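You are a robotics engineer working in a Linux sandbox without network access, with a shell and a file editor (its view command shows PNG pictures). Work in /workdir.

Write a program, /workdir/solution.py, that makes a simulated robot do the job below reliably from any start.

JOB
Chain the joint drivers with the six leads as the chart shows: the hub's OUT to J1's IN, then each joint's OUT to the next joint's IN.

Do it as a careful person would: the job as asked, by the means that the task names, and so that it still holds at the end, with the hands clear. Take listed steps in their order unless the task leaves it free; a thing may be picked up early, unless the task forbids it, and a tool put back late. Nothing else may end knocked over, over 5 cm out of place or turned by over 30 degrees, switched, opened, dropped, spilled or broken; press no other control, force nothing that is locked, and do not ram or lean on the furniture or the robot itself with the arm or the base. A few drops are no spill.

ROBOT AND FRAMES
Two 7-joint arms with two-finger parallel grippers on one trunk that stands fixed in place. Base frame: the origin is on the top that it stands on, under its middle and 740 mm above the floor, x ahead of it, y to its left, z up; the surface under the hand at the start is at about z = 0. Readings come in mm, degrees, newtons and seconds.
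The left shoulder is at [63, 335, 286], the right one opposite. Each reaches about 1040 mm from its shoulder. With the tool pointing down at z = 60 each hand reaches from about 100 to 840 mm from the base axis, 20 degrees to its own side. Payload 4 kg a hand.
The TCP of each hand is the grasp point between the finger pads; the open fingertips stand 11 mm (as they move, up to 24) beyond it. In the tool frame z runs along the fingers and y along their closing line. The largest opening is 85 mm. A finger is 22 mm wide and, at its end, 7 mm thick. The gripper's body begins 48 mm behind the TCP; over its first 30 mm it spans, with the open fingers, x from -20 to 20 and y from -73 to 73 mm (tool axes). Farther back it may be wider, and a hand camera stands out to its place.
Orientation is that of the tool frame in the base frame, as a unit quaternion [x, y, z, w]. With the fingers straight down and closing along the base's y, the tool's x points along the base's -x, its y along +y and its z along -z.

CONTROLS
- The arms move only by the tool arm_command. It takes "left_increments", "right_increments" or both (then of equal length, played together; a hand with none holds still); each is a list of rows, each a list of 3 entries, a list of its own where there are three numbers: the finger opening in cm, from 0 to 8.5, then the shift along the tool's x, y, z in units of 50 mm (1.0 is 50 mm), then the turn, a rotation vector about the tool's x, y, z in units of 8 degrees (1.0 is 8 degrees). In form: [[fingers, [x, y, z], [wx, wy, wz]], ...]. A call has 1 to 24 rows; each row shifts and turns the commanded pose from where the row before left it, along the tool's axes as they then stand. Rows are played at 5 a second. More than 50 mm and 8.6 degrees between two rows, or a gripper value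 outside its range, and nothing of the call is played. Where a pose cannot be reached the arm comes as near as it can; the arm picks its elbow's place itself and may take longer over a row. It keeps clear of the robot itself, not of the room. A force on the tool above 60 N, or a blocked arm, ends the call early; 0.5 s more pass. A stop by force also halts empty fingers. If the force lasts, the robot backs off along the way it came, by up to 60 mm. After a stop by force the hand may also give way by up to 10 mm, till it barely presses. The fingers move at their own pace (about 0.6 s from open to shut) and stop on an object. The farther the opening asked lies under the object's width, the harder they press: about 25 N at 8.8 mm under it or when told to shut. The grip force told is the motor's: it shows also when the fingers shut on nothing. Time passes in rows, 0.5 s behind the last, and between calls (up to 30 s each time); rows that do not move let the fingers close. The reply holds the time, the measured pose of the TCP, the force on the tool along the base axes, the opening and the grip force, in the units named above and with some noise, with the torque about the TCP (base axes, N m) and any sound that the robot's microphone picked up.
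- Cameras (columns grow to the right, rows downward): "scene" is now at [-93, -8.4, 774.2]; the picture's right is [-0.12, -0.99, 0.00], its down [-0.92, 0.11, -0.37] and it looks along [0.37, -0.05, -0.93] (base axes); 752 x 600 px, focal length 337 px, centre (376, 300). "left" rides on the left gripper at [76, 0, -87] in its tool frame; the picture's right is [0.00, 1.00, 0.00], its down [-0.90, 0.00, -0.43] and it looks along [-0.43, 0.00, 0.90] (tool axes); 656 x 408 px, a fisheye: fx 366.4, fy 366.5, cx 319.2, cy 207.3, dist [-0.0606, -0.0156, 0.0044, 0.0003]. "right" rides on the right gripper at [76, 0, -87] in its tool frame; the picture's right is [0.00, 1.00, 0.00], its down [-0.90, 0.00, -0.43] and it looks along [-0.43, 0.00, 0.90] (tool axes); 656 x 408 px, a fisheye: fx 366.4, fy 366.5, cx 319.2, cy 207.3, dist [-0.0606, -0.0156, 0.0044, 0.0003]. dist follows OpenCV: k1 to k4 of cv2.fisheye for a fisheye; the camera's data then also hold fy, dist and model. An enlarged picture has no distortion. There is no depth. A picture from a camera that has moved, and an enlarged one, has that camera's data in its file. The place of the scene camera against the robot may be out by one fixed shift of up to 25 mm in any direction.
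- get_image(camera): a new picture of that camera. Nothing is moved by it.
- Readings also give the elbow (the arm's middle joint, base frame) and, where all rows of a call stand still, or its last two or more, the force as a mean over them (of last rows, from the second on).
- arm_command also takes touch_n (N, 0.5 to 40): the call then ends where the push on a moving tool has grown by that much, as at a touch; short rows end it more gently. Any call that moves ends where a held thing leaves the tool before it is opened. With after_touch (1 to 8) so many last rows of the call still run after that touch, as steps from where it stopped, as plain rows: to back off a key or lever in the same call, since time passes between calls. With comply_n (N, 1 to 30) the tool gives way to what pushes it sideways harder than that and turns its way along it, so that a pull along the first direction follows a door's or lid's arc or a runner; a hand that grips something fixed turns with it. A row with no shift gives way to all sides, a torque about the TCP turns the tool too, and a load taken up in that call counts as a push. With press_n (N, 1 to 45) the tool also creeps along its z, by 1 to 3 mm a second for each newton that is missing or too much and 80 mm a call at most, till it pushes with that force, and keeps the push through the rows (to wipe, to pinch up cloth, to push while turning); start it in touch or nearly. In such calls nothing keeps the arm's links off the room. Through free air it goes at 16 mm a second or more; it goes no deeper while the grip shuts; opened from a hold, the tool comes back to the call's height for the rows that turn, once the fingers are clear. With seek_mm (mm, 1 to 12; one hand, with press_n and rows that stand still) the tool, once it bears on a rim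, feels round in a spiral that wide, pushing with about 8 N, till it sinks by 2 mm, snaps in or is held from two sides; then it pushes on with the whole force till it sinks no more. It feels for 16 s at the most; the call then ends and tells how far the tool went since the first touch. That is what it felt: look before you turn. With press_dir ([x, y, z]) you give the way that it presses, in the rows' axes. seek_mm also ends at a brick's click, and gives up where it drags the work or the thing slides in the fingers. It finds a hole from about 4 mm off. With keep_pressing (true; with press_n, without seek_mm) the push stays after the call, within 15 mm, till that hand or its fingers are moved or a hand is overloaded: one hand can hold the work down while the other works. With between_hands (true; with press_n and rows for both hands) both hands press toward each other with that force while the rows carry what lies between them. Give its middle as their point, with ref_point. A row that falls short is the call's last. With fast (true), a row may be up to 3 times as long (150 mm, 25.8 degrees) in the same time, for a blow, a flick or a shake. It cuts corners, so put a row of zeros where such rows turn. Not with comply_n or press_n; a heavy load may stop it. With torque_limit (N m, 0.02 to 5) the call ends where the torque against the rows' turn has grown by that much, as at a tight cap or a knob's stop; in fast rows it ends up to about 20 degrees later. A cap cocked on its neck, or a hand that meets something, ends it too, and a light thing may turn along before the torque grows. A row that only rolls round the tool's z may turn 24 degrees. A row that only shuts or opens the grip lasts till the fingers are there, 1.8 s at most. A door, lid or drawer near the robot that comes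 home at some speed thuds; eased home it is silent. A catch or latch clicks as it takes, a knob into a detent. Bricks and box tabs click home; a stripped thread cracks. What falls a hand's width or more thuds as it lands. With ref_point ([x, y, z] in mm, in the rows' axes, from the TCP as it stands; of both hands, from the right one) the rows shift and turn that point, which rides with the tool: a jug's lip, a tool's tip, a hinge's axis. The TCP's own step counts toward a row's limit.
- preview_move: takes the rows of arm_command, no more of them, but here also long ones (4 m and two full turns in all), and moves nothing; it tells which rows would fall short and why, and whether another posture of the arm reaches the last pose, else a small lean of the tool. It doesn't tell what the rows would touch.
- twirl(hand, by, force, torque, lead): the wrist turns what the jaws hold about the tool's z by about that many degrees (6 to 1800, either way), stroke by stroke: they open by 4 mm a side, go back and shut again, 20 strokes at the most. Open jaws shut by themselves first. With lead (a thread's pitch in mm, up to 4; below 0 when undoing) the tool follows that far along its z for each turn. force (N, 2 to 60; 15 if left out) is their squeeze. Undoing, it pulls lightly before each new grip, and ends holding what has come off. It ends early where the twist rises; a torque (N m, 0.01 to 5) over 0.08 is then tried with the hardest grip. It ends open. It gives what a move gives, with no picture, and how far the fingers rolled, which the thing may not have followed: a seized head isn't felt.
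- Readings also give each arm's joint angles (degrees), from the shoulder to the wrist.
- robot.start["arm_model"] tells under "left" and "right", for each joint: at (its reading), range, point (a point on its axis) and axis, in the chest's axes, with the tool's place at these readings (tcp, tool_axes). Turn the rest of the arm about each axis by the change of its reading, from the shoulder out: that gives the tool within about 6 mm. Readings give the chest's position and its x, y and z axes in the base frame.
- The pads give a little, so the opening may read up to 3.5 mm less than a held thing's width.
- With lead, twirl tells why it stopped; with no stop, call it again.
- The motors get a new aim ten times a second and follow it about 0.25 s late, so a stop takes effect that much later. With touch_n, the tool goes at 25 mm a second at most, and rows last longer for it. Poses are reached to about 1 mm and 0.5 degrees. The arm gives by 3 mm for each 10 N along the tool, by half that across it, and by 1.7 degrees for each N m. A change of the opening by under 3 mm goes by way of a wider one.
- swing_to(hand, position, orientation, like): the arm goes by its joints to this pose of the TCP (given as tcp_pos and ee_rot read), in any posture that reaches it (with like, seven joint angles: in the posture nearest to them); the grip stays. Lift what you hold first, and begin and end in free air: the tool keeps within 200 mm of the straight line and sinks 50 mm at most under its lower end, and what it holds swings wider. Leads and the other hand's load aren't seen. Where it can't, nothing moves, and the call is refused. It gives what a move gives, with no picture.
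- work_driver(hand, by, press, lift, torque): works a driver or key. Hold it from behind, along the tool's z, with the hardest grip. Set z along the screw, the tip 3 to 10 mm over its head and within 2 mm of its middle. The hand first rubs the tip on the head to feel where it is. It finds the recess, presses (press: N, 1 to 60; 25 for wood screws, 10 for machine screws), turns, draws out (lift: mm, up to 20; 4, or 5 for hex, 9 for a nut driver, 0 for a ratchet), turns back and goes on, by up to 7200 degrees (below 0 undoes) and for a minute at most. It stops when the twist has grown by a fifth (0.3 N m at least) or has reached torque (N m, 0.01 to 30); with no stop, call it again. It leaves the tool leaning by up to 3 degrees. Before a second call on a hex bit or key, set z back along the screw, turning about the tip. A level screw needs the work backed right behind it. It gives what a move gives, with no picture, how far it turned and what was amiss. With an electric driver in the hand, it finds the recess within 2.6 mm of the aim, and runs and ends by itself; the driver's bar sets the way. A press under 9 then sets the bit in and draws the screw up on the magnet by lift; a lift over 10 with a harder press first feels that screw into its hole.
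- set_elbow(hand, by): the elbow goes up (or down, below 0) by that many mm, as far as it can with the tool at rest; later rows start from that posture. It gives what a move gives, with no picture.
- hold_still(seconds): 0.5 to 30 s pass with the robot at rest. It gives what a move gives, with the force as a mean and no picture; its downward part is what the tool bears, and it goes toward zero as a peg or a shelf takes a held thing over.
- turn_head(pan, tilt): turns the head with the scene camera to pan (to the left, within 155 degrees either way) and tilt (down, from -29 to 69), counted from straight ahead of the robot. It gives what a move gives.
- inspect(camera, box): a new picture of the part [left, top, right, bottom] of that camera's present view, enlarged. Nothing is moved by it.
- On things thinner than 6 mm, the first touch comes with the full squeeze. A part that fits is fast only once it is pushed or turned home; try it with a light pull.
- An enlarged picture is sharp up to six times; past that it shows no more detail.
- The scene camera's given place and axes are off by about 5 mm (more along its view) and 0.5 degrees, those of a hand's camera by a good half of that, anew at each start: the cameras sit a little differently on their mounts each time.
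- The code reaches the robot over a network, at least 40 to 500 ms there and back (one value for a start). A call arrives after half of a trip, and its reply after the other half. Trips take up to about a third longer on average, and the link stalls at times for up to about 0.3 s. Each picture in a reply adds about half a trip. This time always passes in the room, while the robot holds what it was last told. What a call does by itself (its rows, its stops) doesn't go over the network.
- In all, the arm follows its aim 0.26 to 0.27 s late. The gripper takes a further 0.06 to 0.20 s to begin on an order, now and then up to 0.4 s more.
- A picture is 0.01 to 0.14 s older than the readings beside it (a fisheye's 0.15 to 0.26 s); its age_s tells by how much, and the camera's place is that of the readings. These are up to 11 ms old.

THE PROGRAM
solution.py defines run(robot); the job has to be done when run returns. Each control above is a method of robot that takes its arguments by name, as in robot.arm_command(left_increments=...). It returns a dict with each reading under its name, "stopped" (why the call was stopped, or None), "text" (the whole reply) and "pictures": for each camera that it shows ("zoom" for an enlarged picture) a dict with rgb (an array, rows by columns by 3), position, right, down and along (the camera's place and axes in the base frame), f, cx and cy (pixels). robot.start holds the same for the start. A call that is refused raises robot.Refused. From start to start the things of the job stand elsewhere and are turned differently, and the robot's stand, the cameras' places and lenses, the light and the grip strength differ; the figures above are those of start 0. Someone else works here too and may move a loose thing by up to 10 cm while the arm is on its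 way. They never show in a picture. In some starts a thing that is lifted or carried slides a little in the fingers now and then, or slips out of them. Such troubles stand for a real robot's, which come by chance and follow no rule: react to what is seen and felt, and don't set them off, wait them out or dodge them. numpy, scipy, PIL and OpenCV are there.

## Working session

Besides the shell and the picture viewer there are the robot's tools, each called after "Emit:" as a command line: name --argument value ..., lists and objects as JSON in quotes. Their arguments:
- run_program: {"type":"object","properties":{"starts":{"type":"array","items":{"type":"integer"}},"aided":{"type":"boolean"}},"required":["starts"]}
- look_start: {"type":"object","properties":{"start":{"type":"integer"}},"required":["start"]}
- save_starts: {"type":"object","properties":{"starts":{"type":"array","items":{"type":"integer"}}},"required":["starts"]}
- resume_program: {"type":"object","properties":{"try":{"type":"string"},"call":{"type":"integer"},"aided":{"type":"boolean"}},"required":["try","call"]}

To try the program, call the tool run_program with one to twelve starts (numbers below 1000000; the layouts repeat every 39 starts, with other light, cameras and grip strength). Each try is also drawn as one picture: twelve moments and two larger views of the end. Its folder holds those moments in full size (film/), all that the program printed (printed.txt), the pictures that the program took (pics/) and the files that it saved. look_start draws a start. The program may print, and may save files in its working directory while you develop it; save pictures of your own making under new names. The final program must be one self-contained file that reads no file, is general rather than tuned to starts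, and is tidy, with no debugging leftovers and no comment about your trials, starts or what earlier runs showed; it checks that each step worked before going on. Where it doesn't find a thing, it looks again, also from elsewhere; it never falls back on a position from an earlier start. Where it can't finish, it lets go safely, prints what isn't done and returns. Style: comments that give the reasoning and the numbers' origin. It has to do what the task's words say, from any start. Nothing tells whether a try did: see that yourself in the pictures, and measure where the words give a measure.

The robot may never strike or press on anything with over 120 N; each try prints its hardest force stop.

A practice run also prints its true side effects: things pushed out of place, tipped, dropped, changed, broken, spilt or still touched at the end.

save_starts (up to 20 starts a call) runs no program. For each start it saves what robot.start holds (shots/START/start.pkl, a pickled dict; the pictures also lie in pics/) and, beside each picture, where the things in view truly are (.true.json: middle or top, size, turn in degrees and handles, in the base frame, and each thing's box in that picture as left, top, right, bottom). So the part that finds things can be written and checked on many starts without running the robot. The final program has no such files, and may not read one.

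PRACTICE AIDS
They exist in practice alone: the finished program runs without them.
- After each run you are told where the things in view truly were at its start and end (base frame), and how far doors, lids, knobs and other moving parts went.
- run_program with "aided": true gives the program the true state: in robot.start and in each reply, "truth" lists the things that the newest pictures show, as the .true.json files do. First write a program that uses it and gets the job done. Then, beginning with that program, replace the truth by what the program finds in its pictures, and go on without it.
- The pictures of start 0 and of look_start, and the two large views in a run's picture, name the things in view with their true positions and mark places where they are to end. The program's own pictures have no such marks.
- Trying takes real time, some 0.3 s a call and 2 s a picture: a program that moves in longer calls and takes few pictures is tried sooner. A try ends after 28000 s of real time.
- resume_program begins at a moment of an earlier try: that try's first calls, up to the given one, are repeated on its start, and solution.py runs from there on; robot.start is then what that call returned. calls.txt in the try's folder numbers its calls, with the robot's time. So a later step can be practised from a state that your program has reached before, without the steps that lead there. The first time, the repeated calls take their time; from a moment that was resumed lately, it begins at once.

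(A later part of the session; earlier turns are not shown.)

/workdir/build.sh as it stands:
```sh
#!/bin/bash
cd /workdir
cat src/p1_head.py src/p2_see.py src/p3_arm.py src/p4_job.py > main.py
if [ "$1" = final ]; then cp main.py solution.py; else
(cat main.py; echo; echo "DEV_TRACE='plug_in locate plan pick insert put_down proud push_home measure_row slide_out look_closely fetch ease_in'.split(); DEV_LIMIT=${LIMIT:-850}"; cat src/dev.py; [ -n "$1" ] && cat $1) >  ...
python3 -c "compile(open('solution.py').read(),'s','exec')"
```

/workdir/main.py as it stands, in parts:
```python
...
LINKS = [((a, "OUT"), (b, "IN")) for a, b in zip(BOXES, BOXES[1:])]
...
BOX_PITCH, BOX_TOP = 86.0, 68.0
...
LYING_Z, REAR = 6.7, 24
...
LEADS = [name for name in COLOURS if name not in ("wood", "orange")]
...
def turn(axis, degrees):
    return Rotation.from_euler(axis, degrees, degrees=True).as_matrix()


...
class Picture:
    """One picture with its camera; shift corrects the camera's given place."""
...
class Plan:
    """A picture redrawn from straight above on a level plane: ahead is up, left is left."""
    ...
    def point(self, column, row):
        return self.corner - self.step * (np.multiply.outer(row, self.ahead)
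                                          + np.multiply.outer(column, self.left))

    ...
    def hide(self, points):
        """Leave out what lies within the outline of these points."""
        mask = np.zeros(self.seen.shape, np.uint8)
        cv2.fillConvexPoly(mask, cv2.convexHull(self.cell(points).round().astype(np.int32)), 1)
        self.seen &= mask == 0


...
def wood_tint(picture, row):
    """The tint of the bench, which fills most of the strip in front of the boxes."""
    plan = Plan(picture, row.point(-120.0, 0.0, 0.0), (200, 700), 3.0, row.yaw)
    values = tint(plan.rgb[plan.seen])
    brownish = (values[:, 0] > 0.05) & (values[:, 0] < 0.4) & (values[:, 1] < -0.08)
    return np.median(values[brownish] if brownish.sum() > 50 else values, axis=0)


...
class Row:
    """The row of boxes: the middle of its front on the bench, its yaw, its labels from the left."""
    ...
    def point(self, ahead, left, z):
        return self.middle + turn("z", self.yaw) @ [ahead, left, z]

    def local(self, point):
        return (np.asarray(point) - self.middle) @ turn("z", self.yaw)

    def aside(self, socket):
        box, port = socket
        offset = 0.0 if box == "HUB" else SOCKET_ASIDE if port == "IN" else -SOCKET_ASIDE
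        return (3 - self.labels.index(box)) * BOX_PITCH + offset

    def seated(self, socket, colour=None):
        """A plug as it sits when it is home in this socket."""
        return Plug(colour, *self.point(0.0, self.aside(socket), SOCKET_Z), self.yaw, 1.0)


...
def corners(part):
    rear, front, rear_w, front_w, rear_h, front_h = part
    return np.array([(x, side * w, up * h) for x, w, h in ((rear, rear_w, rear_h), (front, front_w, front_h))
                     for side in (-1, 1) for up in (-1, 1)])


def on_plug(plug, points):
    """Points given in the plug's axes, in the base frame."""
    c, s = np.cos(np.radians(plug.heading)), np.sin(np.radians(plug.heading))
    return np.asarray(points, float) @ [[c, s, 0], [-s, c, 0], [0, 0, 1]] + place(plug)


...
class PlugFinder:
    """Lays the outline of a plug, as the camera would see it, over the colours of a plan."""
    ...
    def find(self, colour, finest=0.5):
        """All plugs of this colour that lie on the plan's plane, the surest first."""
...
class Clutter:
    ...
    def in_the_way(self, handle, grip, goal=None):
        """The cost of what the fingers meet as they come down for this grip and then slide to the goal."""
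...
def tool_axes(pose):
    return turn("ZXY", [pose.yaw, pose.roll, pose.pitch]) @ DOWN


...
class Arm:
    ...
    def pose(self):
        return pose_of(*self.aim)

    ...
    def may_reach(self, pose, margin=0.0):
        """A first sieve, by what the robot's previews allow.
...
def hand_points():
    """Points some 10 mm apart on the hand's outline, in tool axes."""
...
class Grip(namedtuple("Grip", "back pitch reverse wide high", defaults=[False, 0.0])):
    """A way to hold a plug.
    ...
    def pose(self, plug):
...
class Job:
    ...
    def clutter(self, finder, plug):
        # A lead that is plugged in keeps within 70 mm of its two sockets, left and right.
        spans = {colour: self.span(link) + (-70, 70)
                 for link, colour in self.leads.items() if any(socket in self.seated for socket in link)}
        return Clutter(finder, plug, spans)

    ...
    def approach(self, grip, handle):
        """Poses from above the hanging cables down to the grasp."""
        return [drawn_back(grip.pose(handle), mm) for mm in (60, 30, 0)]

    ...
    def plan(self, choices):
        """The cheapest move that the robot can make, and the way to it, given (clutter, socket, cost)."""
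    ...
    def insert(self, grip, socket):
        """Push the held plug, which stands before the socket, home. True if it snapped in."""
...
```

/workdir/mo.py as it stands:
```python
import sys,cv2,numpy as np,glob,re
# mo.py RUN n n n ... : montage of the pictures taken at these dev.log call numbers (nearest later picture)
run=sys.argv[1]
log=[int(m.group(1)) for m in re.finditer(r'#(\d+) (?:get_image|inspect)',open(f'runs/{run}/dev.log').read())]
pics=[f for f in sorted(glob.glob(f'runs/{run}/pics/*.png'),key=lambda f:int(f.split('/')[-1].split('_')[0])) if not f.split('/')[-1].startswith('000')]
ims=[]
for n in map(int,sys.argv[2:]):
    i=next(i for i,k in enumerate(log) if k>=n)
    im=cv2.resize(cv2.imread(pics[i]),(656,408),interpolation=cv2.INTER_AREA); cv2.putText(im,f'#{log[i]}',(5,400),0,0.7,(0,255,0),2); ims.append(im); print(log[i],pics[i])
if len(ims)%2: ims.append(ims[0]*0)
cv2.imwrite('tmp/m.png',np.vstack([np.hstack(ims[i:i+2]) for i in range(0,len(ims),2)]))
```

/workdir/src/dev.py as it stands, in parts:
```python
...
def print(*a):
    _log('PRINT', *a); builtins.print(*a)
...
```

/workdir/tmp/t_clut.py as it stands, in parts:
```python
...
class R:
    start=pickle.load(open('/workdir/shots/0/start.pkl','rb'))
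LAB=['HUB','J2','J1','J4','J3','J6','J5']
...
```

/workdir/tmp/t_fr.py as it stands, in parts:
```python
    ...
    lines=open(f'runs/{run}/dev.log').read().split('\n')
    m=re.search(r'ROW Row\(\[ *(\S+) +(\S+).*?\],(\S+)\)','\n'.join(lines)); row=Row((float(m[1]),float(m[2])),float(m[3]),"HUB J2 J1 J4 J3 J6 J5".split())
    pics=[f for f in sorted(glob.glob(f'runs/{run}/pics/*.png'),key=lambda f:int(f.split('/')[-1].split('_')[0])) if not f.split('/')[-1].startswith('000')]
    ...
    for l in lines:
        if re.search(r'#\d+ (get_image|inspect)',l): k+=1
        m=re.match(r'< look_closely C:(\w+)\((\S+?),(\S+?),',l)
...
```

View /workdir/tmp/m.png

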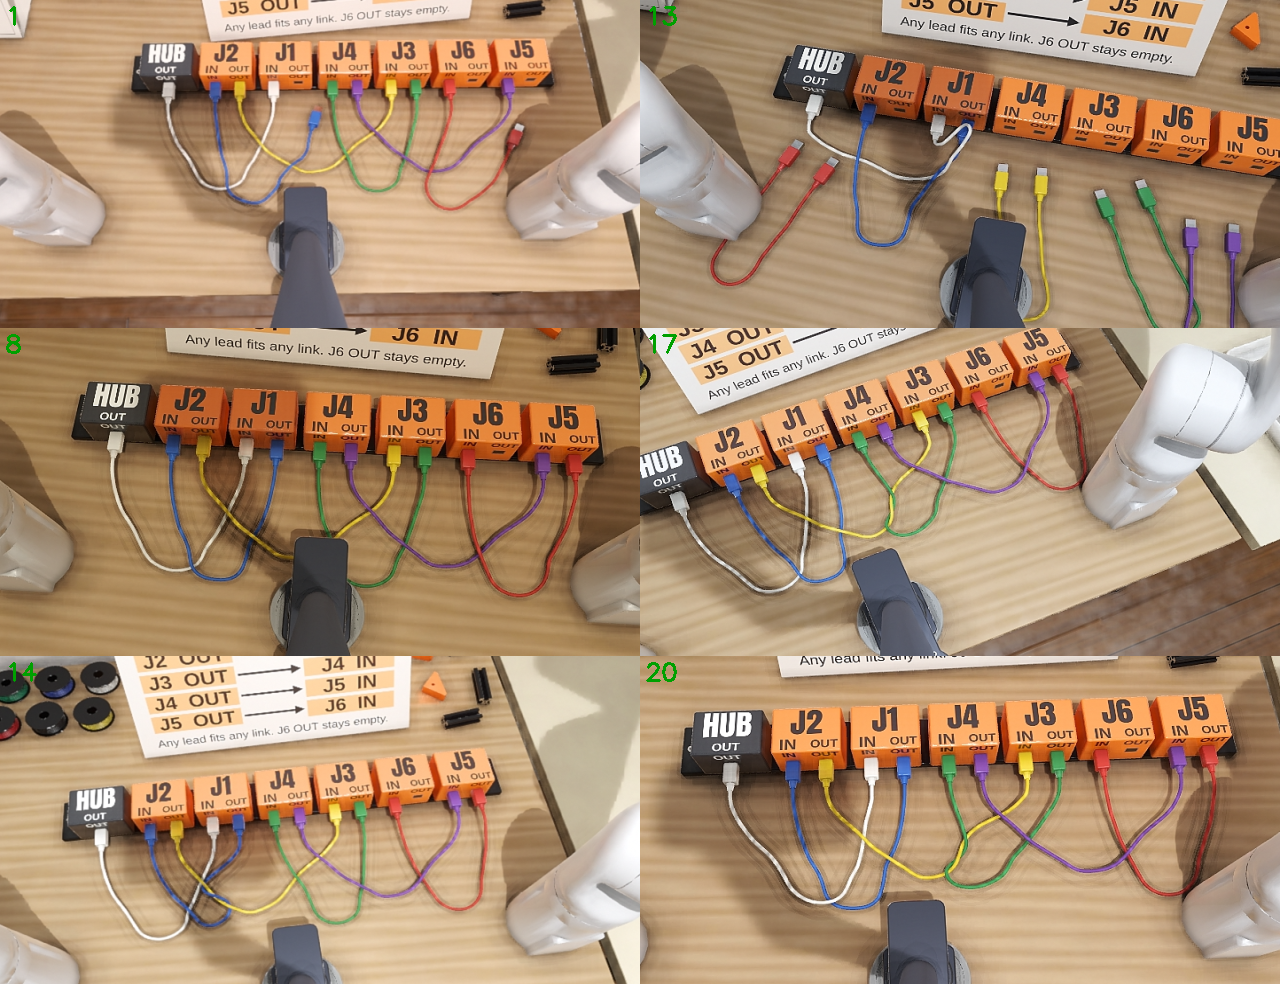

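```bash
cd /workdir && sed -n 251,346p runs/025_start1/dev.log | grep -v preview | cut -c1-190; python3 mo.py 025_start1 140 168 176 196 215 232 445 600
```

```text
> plug_in [[J2 OUT] [J3 IN]] 
> locate yellow 
   #168 t241 arm_c r  [211.  -79.7 214.4] F [ 0.4  0.3 -0.1] w 85.4 q [ 43  12  -6 114 -11  64 137]  
   #169 t242 arm_c r  [211.2 -79.8 214.2] F [0.  0.  0.2] w 85.4 q [ 42  12  -6 114 -11  64 137]  
   #170 t243 arm_c r  [212.1 -78.7 217. ] F [0.3 0.1 0.2] w 85.4 q [ 42  12  -6 114 -11  65 138]  
   #171 get_image {'camera': 'right'}
< locate [[yel(235.9,-46.5,7,h-37.0,s0.75)] _]
> plan [[C:yel(235.9,-46.5,7,h-37.0,s0.75) [J2 OUT] 0.0]] 
< plan [M(47.2 right yel(235.9,-46.5,7,h-37.0,s0.75) ('J2', 'OUT') G(65, 0, False, True) False) []]
> look_closely yel(235.9,-46.5,7,h-37.0,s0.75) 
   #174 t249 arm_c r  [268.5 -30.7 137.3] F [ 0.1 -0.4  0.1] w 85.4 q [ 43  28  -4 108 -11  56 140]  
   #175 t250 arm_c r  [268.3 -30.8 137.6] F [ 0.4 -0.1 -0.2] w 85.4 q [ 43  28  -4 108 -11  56 140]  
   #176 t251 arm_c r  [267.1 -30.6 136.2] F [ 0.   0.5 -1.2] w 85.4 q [ 43  28  -4 108 -11  55 140]  
   #177 get_image {'camera': 'right'}
< look_closely C:yel(235.7,-47.9,7,h-37.0,s0.69)
> plan [[C:yel(235.7,-47.9,7,h-37.0,s0.69) [J2 OUT] 0.0]] 
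< plan [M(23.9 right yel(235.7,-47.9,7,h-37.0,s0.69) ('J2', 'OUT') G(65, 10, False, False) False) []]
> pick M(23.9 right yel(235.7,-47.9,7,h-37.0,s0.69) ('J2', 'OUT') G(65, 10, False, False) False) [] 
   #179 t258 arm_c r  [193.9 -17.3  86.8] F [-0.3  0.8 -0.1] w 11.2 q [ 59  26   2 125 -21  32 110]  
   #180 t261 arm_c r {'touch_n': 6} [186.7 -11.8  28.2] F [ 0.  -0.2  1.6] w 11.2 q [ 56  35  -4 127 -24  20 113]  
   #181 t263 arm_c r  [186.8 -11.8  28.3] F [0.3 0.  0.2] w 0.8 q [ 56  35  -4 127 -24  20 113]  
< pick None
   #182 t264 arm_c r  [186.4 -11.7  27.3] F [ 0.3 -0.4 -0.4] w 21.4 q [ 56  35  -4 127 -24  20 113]  
   #183 t268 arm_c r {'touch_n': 5} [194.1 -17.   88. ] F [ 0.4  0.9 -0.2] w 21.4 q [ 59  25   2 125 -21  32 110]  
   #184 t268 arm_c r  [194.  -17.1  87.9] F [-0.5  0.4 -0.1] w 21.4 q [ 59  25   2 125 -21  32 110]  
   #185 t269 arm_c r {'touch_n': 5} [195.6 -18.3  86.5] F [0.9 0.5 0. ] w 21.4 q [ 58  26   2 125 -21  31 110]  
< plug_in None
> plug_in [[J2 OUT] [J3 IN]] 
> locate yellow 
   #186 t270 arm_c r  [197.1 -19.  109.4] F [-0.6 -0.2  0.3] w 21.4 q [ 59  22   2 124 -19  36 108]  
   #187 t271 arm_c r  [197.1 -19.1 109.1] F [-0.3  0.2  0.6] w 21.4 q [ 59  22   2 124 -19  36 108]  
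   #188 t272 arm_c r  [194.5 -17.6 109.3] F [ 0.1 -0.3 -0.2] w 21.4 q [ 59  22   2 124 -19  36 108]  
   #190 t274 arm_c r  [209.3 -45.2 216.2] F [ 0.2 -0.9  0.5] w 85.1 q [ 50  15  -1 110 -13  66 135]  
   #191 t275 arm_c r  [209.3 -45.1 216.2] F [0.6 0.2 0.1] w 85.1 q [ 50  15  -1 110 -13  66 135]  
   #192 t276 arm_c r  [212.6 -46.3 216.4] F [ 0.3  0.3 -0.9] w 85.1 q [ 50  15  -1 109 -12  66 136]  
   #193 get_image {'camera': 'right'}
< locate [[yel(242.9,-30.2,7,h-24.5,s0.77)] _]
> plan [[C:yel(242.9,-30.2,7,h-24.5,s0.77) [J2 OUT] 0.0]] 
< plan [M(22.5 right yel(242.9,-30.2,7,h-24.5,s0.77) ('J2', 'OUT') G(45, 0, False, False) False) []]
> look_closely yel(242.9,-30.2,7,h-24.5,s0.77) 
   #196 t280 arm_c r  [273.1 -18.1 137.1] F [-0.1  0.7  0.2] w 85.1 q [ 46  29  -1 105 -13  57 142]  
   #197 t281 arm_c r  [273.  -18.2 137.4] F [ 0.  -0.1 -0.4] w 85.1 q [ 46  29  -1 106 -13  57 142]  
   #198 t282 arm_c r  [270.7 -19.9 136.7] F [-0.7  0.6  0.2] w 85.1 q [ 46  29  -1 106 -12  57 141]  
   #199 get_image {'camera': 'right'}
< look_closely C:yel(242.6,-29.4,7,h-23.0,s0.71)
> plan [[C:yel(242.6,-29.4,7,h-23.0,s0.71) [J2 OUT] 0.0]] 
< plan [M(28.4 right yel(242.6,-29.4,7,h-23.0,s0.71) ('J2', 'OUT') G(45, -10, True, False) False) []]
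> pick M(28.4 right yel(242.6,-29.4,7,h-23.0,s0.71) ('J2', 'OUT') G(45, -10, True, False) False) [] 
   #201 t292 arm_c r  [202.6  -9.3  94.7] F [-0.3  0.2 -1.3] w 11.0 q [115  31  57 130 -39  29 -14]  
   #202 t295 arm_c r  [187.   -6.6  84.3] F [ 0.1 -0.7  0.1] w 11.0 q [120  40  62 124 -39  41 -56]  
   #203 t296 arm_c r  [186.9  -6.6  84.4] F [-0.2  0.1  0. ] w 11.0 q [120  40  62 124 -39  41 -56]  
   #204 t297 arm_c r  [187.3  -5.9  85.6] F [-0.6  0.1  1. ] w 11.0 q [119  40  62 123 -39  42 -56]  
   #205 t300 arm_c r {'touch_n': 6} [196.9  -9.8  29.4] F [-0.5 -1.1  1.8] w 11.0 q [110  44  50 126 -46  32 -50] stopped in row 14 (right hand): the force on the tool changed by as much as 
   #206 t302 arm_c r  [197.   -9.5  29.1] F [0.1 0.  0.1] w 0.1 q [110  44  50 126 -46  32 -50]  
< pick None
   #207 t303 arm_c r  [196.9  -9.6  29.3] F [ 0.4 -0.5  0.5] w 21.6 q [110  44  50 126 -46  32 -50]  
   #208 t307 arm_c r {'touch_n': 5} [187.   -6.3  88.6] F [ 0.4 -0.6  0.6] w 22.1 q [118  38  60 123 -36  41 -59]  
< plug_in None
> plug_in [[J2 OUT] [J3 IN]] 
> locate yellow 
   #209 t308 arm_c r  [186.8  -6.3 110. ] F [0.1 0.1 0.2] w 22.1 q [121  36  64 122 -32  44 -62]  
   #211 t313 arm_c r  [207.2 -25.1 193.9] F [ 0.5 -0.5  0.2] w 84.7 q [ 71  12  24 119 -24  52 107]  
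   #212 t315 arm_c r  [212.1 -30.1 215.2] F [-0.4  0.3  0.7] w 84.7 q [ 67  16  19 108 -18  67 140]  
   #213 get_image {'camera': 'right'}
< locate [[yel(250.8,-15.2,7,h-12.5,s0.74)] _]
> plan [[C:yel(250.8,-15.2,7,h-12.5,s0.74) [J2 OUT] 0.0]] 
< plan [M(46.8 right yel(250.8,-15.2,7,h-12.5,s0.74) ('J2', 'OUT') G(55, 0, False, True) False) []]
> look_closely yel(250.8,-15.2,7,h-12.5,s0.74) 
   #216 t320 arm_c r  [277.9 -11.5 134.3] F [-0.2 -0.5 -0.6] w 84.7 q [ 60  30  18 105 -22  60 151]  
   #217 t321 arm_c r  [277.6 -11.5 134.5] F [-0.6 -0.4  0.6] w 84.7 q [ 60  30  18 105 -22  60 151]  
   #218 t322 arm_c r  [276.3  -9.1 137. ] F [ 0.   0.3 -1. ] w 84.7 q [ 60  30  18 104 -22  61 150]  
   #219 get_image {'camera': 'right'}
< look_closely C:yel(249.4,-13.7,7,h-11.0,s0.62)
> plan [[C:yel(249.4,-13.7,7,h-11.0,s0.62) [J2 OUT] 0.0]] 
< plan [M(24.7 right yel(249.4,-13.7,7,h-11.0,s0.62) ('J2', 'OUT') G(45, 0, False, False) False) []]
> pick M(24.7 right yel(249.4,-13.7,7,h-11.0,s0.62) ('J2', 'OUT') G(45, 0, False, False) False) [] 
   #221 t327 arm_c r  [207.1  -3.8  88.3] F [-0.7  0.1 -0.2] w 11.2 q [ 84  28  25 122 -20  35 123]  
   #222 t328 arm_c r  [207.3  -3.7  88.5] F [0.7 0.2 0.3] w 11.2 q [ 84  28  25 121 -20  35 123]  
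   #223 t329 arm_c r  [205.4  -4.6  84.1] F [0.5 0.3 0.7] w 11.2 q [ 83  28  24 122 -20  34 124]  
   #224 t332 arm_c r {'touch_n': 6} [203.4  -4.7  31.2] F [-0.6  0.1  3.4] w 11.2 q [ 78  35  17 124 -25  24 128] stopped in row 14 (right hand): the force on the tool changed by as much as 
< pick None
   #225 t334 arm_c r  [203.2  -5.2  31. ] F [ 0.5 -1.2  2.9] w 22.2 q [ 78  35  17 124 -25  24 128]  
   #226 t337 arm_c r {'touch_n': 5} [203.4  -4.4  90.3] F [-0.4  0.3 -0.2] w 22.2 q [ 82  27  22 122 -18  35 122]  
< plug_in None
144 runs/025_start1/pics/172_right.png
171 runs/025_start1/pics/201_right.png
177 runs/025_start1/pics/208_right.png
199 runs/025_start1/pics/232_right.png
219 runs/025_start1/pics/254_right.png
234 runs/025_start1/pics/270_right.png
446 runs/025_start1/pics/493_left.png
604 runs/025_start1/pics/657_left.png
```

View /workdir/tmp/m.png

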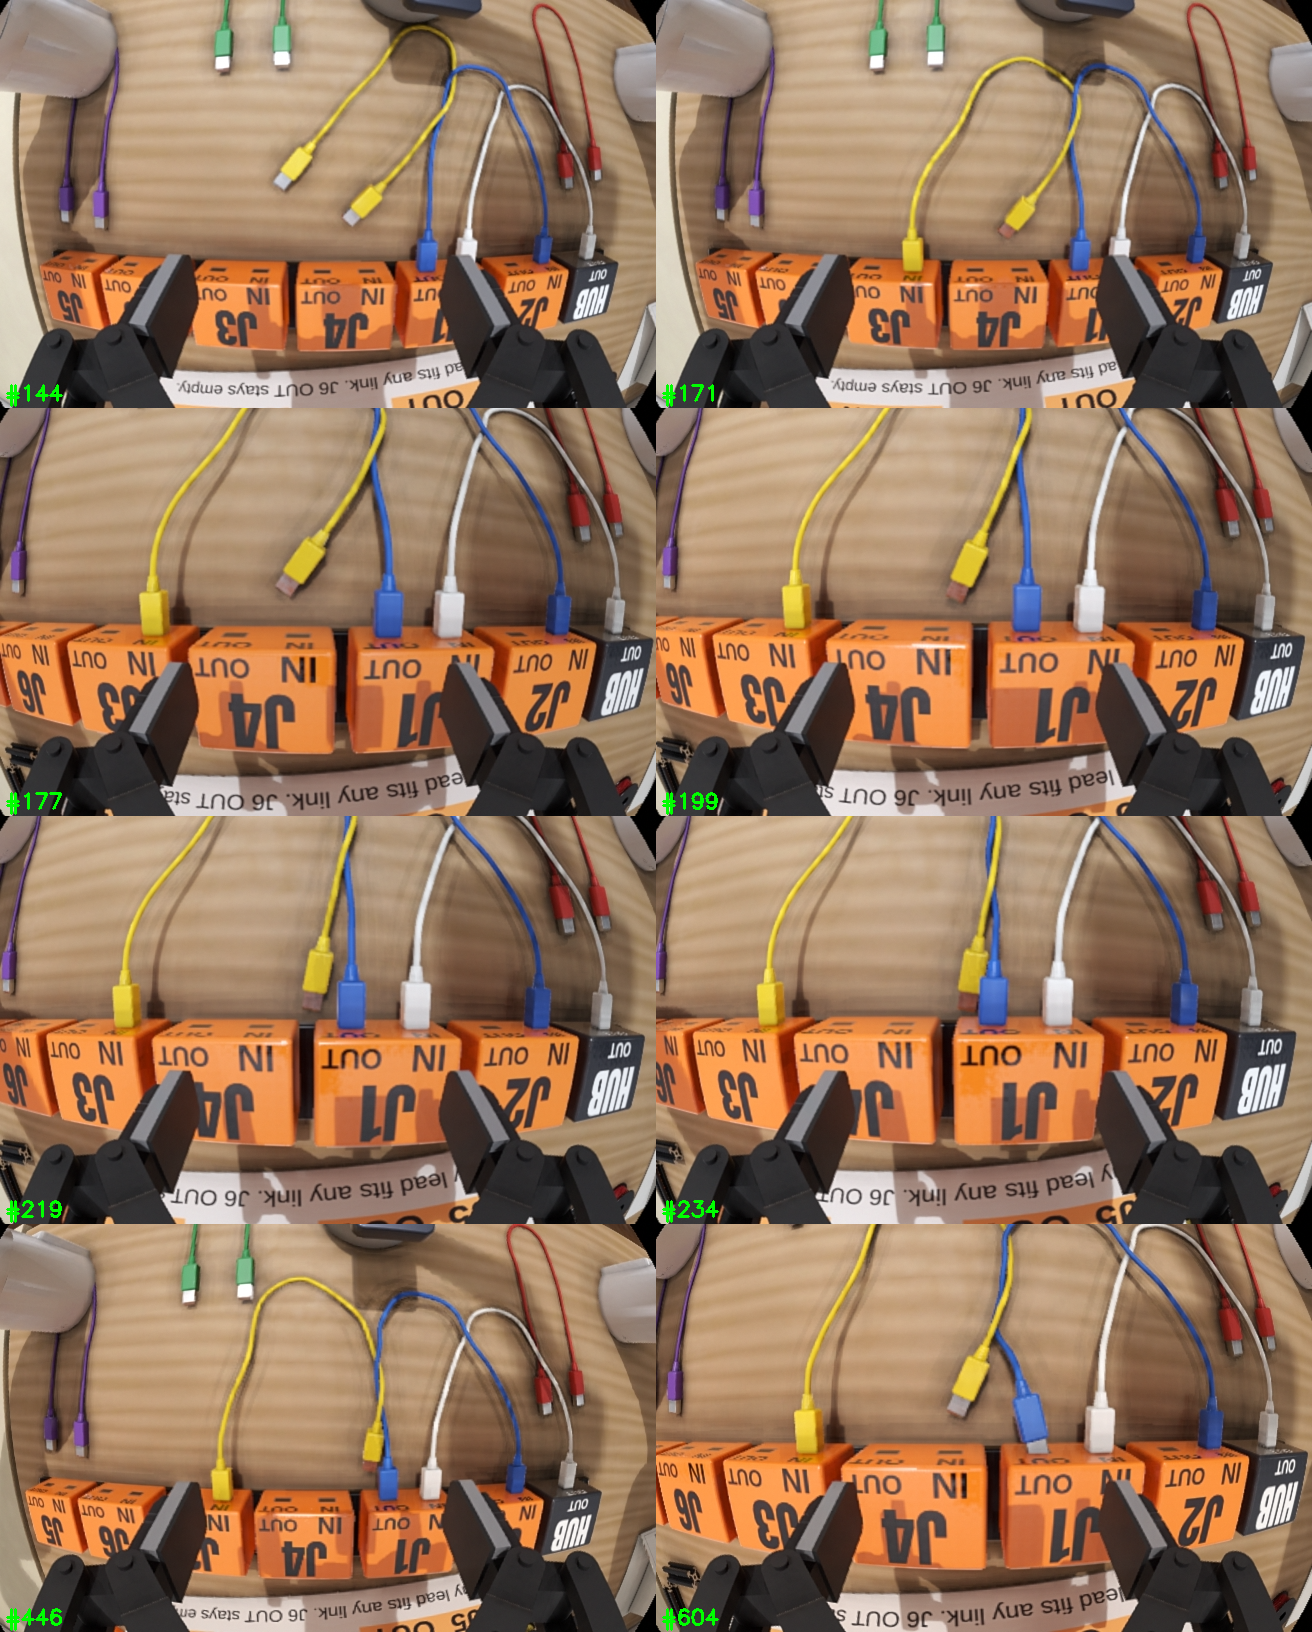

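```bash
cd /workdir && ./build.sh final && cat > tmp/rp.py <<'EOF'
# offline replay of planning situations from dev logs
import sys,json,glob,re,pickle
sys.path.insert(0,'/workdir')
from main import *
st=pickle.load(open('/workdir/shots/0/start.pkl','rb'))
class R: start=st
def load(f):
    d=json.load(open(f[:-4]+'.json')); d['rgb']=cv2.imread(f)[:,:,::-1].copy(); return Picture(d)
def cases(run):
    """yield (attempt, job, clutter, socket, line) at each pick"""
    lines=open(f'/workdir/runs/{run}/dev.log').read().split('\n')
    m=re.search(r'ROW Row\(\[ *(\S+) +(\S+).*?\],(\S+)\)','\n'.join(lines)); row=Row((float(m[1]),float(m[2])),float(m[3]),"HUB J2 J1 J4 J3 J6 J5".split())
    pics=[f for f in sorted(glob.glob(f'/workdir/runs/{run}/pics/*.png'),key=lambda f:int(f.split('/')[-1].split('_')[0])) if not f.split('/')[-1].startswith('000')]
    job=Job(R); job.row=row; k=-1; n=-1
    for l in lines:
        if re.search(r'#\d+ (get_image|inspect)',l): k+=1
        if l.startswith('> plug_in'): n+=1
        if l.startswith('< insert True'): job.seated[socket]=col
        m=re.match(r"> pick M\(\S+ (\w+) (\w+)\((\S+?),(\S+?),.*?\('(\w+)', '(\w+)'\)",l)
        if m:
            col=[c for c in LEADS if c.startswith(m[2])][0]; x,y=float(m[3]),float(m[4]); socket=(m[5],m[6])
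            job.leads[next(k for k in LINKS if socket in k)]=col
            job.arm=job.arms[m[1]=='left']
            def get(k=k,x=x,y=y,col=col):
                pic=load(pics[k]); plan=Plan(pic,(x-40,y,LYING_Z),(240,300),0.7)
                plan.hide([row.point(a, b, z) for a in (0, 65) for b in (-320, 320) for z in (0, BOX_TOP)])
                for s in job.seated: plan.hide(on_plug(row.seated(s), corners((-30, 0, 9, 9, 7, 7))))
                f=PlugFinder(plan,wood_tint(pic,row)); ps=f.find(col,0.25)
                return job.clutter(f,min(ps,key=lambda p:np.hypot(p.x-x,p.y-y))) if ps else None
            yield n,job,get,socket,l
EOF
cat > tmp/t_why.py <<'EOF'
import sys; sys.path.insert(0,'tmp')
from rp import *
def why(pose,row,seated,opening):
    pts=pose.point+hand_points()@tool_axes(pose).T; z=pts[:,2]; a,l,_=row.local(pts).T
    r=[]
    m=(a>-0.5)&(a<65)&(z<69)
    if m.any(): r.append(f'box{a[m].max():.0f}')
    for s in seated:
        m=(a>-42)&(abs(z-40)<8)&(abs(l-row.aside(s))<8+(opening-22)/2)
        if m.any(): r.append(f'{s[0]}{s[1][0]}{a[m].max():.0f}')
    return r
for n,job,get,socket,l in cases(sys.argv[1]):
    if n!=int(sys.argv[2]): continue
    c=get(); print(l); p=c.plug
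    for back in (14,24):
        for pitch in (0,-10,-20,-30):
            for dy in (0,20,35):
                g=Grip(back,pitch,False,False); h=p._replace(heading=p.heading+dy)
                x,y,_=on_plug(p,[-back,0,0])+back*turn('z',h.heading)[:,0]; h=h._replace(x=x,y=y)
                print(back,pitch,dy,round(c.in_the_way(h,g),1),[a.may_reach(g.pose(h)) for a in job.arms],set(sum((why(q,job.row,job.seated,22) for q in job.approach(g,h)),[])))
EOF
python3 tmp/t_why.py 025_start1 5
```

```text
> pick M(23.9 right yel(235.7,-47.9,7,h-37.0,s0.69) ('J2', 'OUT') G(65, 10, False, False) False) [] 
14 0 0 0.0 [np.True_, np.True_] {'box3', 'J1O-31'}
14 0 20 0.0 [np.True_, np.True_] {'J1O-33'}
14 0 35 0.0 [np.True_, np.True_] {'J1O-24'}
14 -10 0 0.0 [np.True_, np.True_] {'J1O-31'}
14 -10 20 0.0 [np.True_, np.True_] {'J1O-34'}
14 -10 35 0.0 [np.True_, np.True_] {'J1O-31'}
14 -20 0 0.0 [np.True_, np.True_] {'J1O-31'}
14 -20 20 0.0 [np.True_, np.True_] {'J1O-34'}
14 -20 35 0.0 [np.True_, np.True_] set()
14 -30 0 0.0 [np.True_, np.True_] {'J1O-32'}
14 -30 20 0.0 [np.True_, np.True_] {'J1O-41'}
14 -30 35 0.0 [np.True_, np.True_] set()
24 0 0 0.0 [np.True_, np.True_] {'J1O-29'}
24 0 20 0.0 [np.True_, np.True_] {'J1O-23'}
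24 0 35 0.0 [np.True_, np.True_] {'J1O-32'}
24 -10 0 0.0 [np.True_, np.True_] {'J1O-29'}
24 -10 20 0.0 [np.True_, np.True_] {'J1O-29'}
24 -10 35 0.0 [np.True_, np.True_] {'J1O-39'}
24 -20 0 0.0 [np.True_, np.True_] {'J1O-30'}
24 -20 20 0.0 [np.True_, np.True_] {'J1O-40'}
24 -20 35 0.0 [np.True_, np.True_] set()
24 -30 0 0.4 [np.True_, np.True_] {'J1O-35'}
24 -30 20 0.0 [np.True_, np.True_] set()
24 -30 35 0.0 [np.True_, np.True_] set()
```

```bash
cd /workdir && sed -n 127,385p runs/025_start13/dev.log | grep -E "^[<>] (put_down|pick|slide_out|locate|proud|insert)|touch|heard" | grep -v "^> locate"| cut -c1-200; python3 mo.py 025_start13 94 130 162 197 225 232 257 266
```

```text
< locate [[blu(97.1,62.1,7,h-3.0,s0.66) blu(94.0,10.3,7,h-3.0,s0.56)] _]
> pick M(11.0 right blu(97.6,62.3,7,h-3.0,s0.77) ('J2', 'IN') G(14, 30, False, True) False) [] 
   #109 t162 arm_c r {'touch_n': 6} [95.  62.5 26. ] F [ 0.  -0.3 -0.5] w 32.4 q [ 52  47 -18 110 -24  39 132]  
< pick M(11.0 right blu(97.6,62.3,7,h-3.0,s0.77) ('J2', 'IN') G(14, 30, False, True) False)
> put_down M(11.0 right blu(97.6,62.3,7,h-3.0,s0.77) ('J2', 'IN') G(14, 30, False, True) False) C:blu(97.1,62.1,7,h-3.0,s0.66) blu(94.0,10.3,7,h-3.0,s0.56) 
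   #116 t175 arm_c r {'touch_n': 5} [120.   70.1  28. ] F [ 0.3  0.8 -0.1] w 15.4 q [ 50  49 -17 105 -20  44 133]  
< put_down None
   #118 t180 arm_c r {'touch_n': 5} [148.9  71.9  79.1] F [-0.6  1.2 -1.1] w 22.1 q [ 49  43 -15 101 -20  54 133]  
   #120 t182 arm_c r {'touch_n': 5} [150.3  69.9  81.3] F [-0.6 -0.1 -0.6] w 22.1 q [ 49  43 -15 101 -20  54 133]  
< locate [[blu(121.6,69.7,7,h-4.5,s0.73) blu(94.2,10.4,7,h-3.0,s0.58)] _]
> pick M(3.2 right blu(121.5,69.5,7,h-4.5,s0.80) ('J2', 'IN') G(24, 15, False, True) True) [] 
   #140 t206 arm_c r {'touch_n': 6} [103.2  70.1  42.2] F [-0.5  0.  -0.5] w 32.4 q [ 64  39 -12 112 -13  33 114]  
   #142 t208 arm_c r {'touch_n': 6} [102.8  72.5  43.5] F [-0.4 -0.3 -0.7] w 32.4 q [ 64  39 -12 112 -13  34 113]  
   #146 t214 arm_c r {'touch_n': 6} [102.5  70.7  29.9] F [-0.1 -0.8 -0.7] w 32.5 q [ 64  41 -12 113 -13  31 113]  
< pick M(3.2 right blu(121.5,69.5,7,h-4.5,s0.80) ('J2', 'IN') G(24, 15, False, True) True)
   #149 t222 arm_c r {'touch_n': 7} [183.8 178.4  63.5] F [-0.4  0.6  0.2] w 14.6 q [ 63  48  -9  84  -9  54 116]  
   #151 t224 arm_c r {'touch_n': 7} [181.9 180.2  62.4] F [-0.1  0.4  0.4] w 14.6 q [ 63  48  -9  83  -9  54 116]  
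> insert G(24, 15, False, True) [J2 IN] 
   #153 t228 arm_c r {'press_n': 22} [199.2 179.9  63.8] F [-22.3  -1.8   4.5] w 14.6 q [ 60  50 -10  80  -8  57 119]  heard: snap
< insert True
   #156 t235 arm_c r {'touch_n': 5} [215.4 179.7 120.5] F [ 0.5  1.2 -0.1] w 21.8 q [ 60  45 -10  77  -7  65 116]  
> proud _ [J2 IN] blue 
< proud 1.5
< locate [[blu(94.1,10.3,7,h-1.5,s0.56)] _]
< locate [[blu(94.1,10.5,7,h-3.0,s0.53)] _]
> pick M(30.0 right blu(94.1,10.5,7,h-3.0,s0.53) ('J1', 'OUT') G(14, 40, False, True) False) [] 
   #181 t263 arm_c r {'touch_n': 6} [95.5 10.6 43.3] F [-0.1 -0.1  0.1] w 32.2 q [ 41  48 -20 115 -29  44 145]  
   #184 t269 arm_c r {'touch_n': 6} [96.8 11.2 29.9] F [0.6 1.4 3.2] w 32.2 q [ 40  50 -20 115 -29  42 146]  
   #186 t271 arm_c r {'touch_n': 6} [95.6 11.3 28.1] F [1.9 3.9 7.1] w 32.2 q [ 41  51 -20 115 -28  42 146]  
< pick M(30.0 right blu(94.1,10.5,7,h-3.0,s0.53) ('J1', 'OUT') G(14, 40, False, True) False)
> put_down M(30.0 right blu(94.1,10.5,7,h-3.0,s0.53) ('J1', 'OUT') G(14, 40, False, True) False) C:blu(94.1,10.5,7,h-3.0,s0.53) -(217.4,180.2,40,h0.0,s1.00) 
   #192 t283 arm_c r {'touch_n': 5} [103.5  85.6  28.3] F [ 0.4 -0.4 -0.3] w 14.9 q [ 41  51 -22 115 -46  32 142]  
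< put_down None
   #194 t288 arm_c r {'touch_n': 5} [139.5  69.6  74.2] F [0.2 0.7 0.2] w 22.2 q [ 37  44 -19 113 -40  42 138]  
< locate [[blu(108.8,77.8,7,h-40.0,s0.68)] _]
> pick M(12.0 right blu(109.1,77.8,7,h-39.2,s0.76) ('J1', 'OUT') G(14, 40, False, True) False) [] 
   #211 t311 arm_c r {'touch_n': 6} [110.5  77.4  41.1] F [0.3 0.1 0.1] w 31.7 q [ 28  52 -36 125 -56  14 143]  
   #214 t317 arm_c r {'touch_n': 6} [109.5  77.8  27.7] F [-0.5 -0.7 -0.8] w 32.5 q [ 28  54 -37 125 -60  12 148]  
< pick M(12.0 right blu(109.1,77.8,7,h-39.2,s0.76) ('J1', 'OUT') G(14, 40, False, True) False)
> put_down M(12.0 right blu(109.1,77.8,7,h-39.2,s0.76) ('J1', 'OUT') G(14, 40, False, True) False) C:blu(108.8,77.8,7,h-40.0,s0.68) -(217.4,180.2,40,h0.0,s1.00) 
   #218 t327 arm_c r {'touch_n': 5} [123.2 149.4  37.8] F [0.4 0.6 1.2] w 14.7 q [ 48  56 -20  90 -26  53 129] stopped in row 13 (right hand): the force on the tool changed by as much as was asked; th
< put_down None
   #220 t332 arm_c r {'touch_n': 5} [162.5 145.5  84.6] F [ 0.3 -0.4 -0.3] w 22.1 q [ 45  53 -20  86 -23  62 127]  
   #222 t334 arm_c r {'touch_n': 5} [161.7 144.2  84.1] F [ 0.3 -0.2  0.2] w 22.1 q [ 45  53 -20  86 -24  62 127]  
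< locate [[blu(145.7,97.9,7,h-31.0,s0.50)] _]
> pick M(32.0 right blu(145.3,97.8,7,h-31.8,s0.61) ('J1', 'OUT') G(14, 0, False, True) True) [] 
   #239 t354 arm_c r {'touch_n': 6} [133.6 105.2  43.3] F [ 0.3  0.4 -0.3] w 32.6 q [ 83  39   4 107  -4  34  72]  
   #242 t360 arm_c r {'touch_n': 6} [132.9 104.7  27.4] F [-0.8  0.1  0.5] w 32.1 q [ 82  41   3 108  -4  32  72]  
< pick M(32.0 right blu(145.3,97.8,7,h-31.8,s0.61) ('J1', 'OUT') G(14, 0, False, True) True)
> slide_out M(32.0 right blu(145.3,97.8,7,h-31.8,s0.61) ('J1', 'OUT') G(14, 0, False, True) True) C:blu(145.3,97.8,7,h-31.8,s0.61) 
   #245 t364 arm_c r {'touch_n': 7} [112.5  98.5  29.9] F [ 0.4 -0.2 -1.1] w 14.7 q [ 85  40   3 109  -4  31  69]  
   #247 t366 arm_c r {'touch_n': 7} [115.   98.7  31.1] F [ 0.5  0.  -0.7] w 14.7 q [ 85  40   3 109  -4  31  70]  
< slide_out M(32.0 right blu(126.3,91.6,7,h-31.8,s0.61) ('J1', 'OUT') G(14, 0, False, True) True)
   #249 t372 arm_c r {'touch_n': 7} [187.5  58.2  62.8] F [-0.9  0.4  1.1] w 15.1 q [ 69  34  -4 112   4  34 105]  
> insert G(14, 0, False, True) [J1 OUT] 
   #251 t376 arm_c r {'press_n': 22} [203.2  58.3  62.7] F [-19.9  -1.1   2.2] w 15.0 q [ 65  35  -6 111   4  35 108]  heard: snap
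< insert True
   #254 t383 arm_c r {'touch_n': 5} [201.4  59.4 100.7] F [-3.6  1.1 -2.4] w 21.9 q [ 65  30  -6 109   4  41 106] stopped in row 11 (right hand): the force on the tool changed by as much as was asked;
   #255 t384 arm_c r {'touch_n': 7} [192.   62.8 102.7] F [-0.4 -0.5  0.2] w 45.3 q [ 67  30  -6 109   5  41 104]  
   #257 t386 arm_c r {'touch_n': 7} [189.9  62.  101.3] F [ 0.   0.2 -0.5] w 45.3 q [ 66  30  -7 109   4  41 105]  
   #258 t388 arm_c r {'touch_n': 5} [191.2  60.2 121.9] F [-0.2  0.2 -0.1] w 45.3 q [ 66  28  -7 108   4  44 104]  
> proud _ [J1 OUT] blue 
< proud None
> proud _ [J1 OUT] blue 
< proud None
97 runs/025_start13/pics/117_right.png
135 runs/025_start13/pics/161_right.png
163 runs/025_start13/pics/192_right.png
200 runs/025_start13/pics/233_right.png
230 runs/025_start13/pics/266_right.png
236 runs/025_start13/pics/272_right.png
261 runs/025_start13/pics/299_right.png
267 runs/025_start13/pics/305_right.png
```

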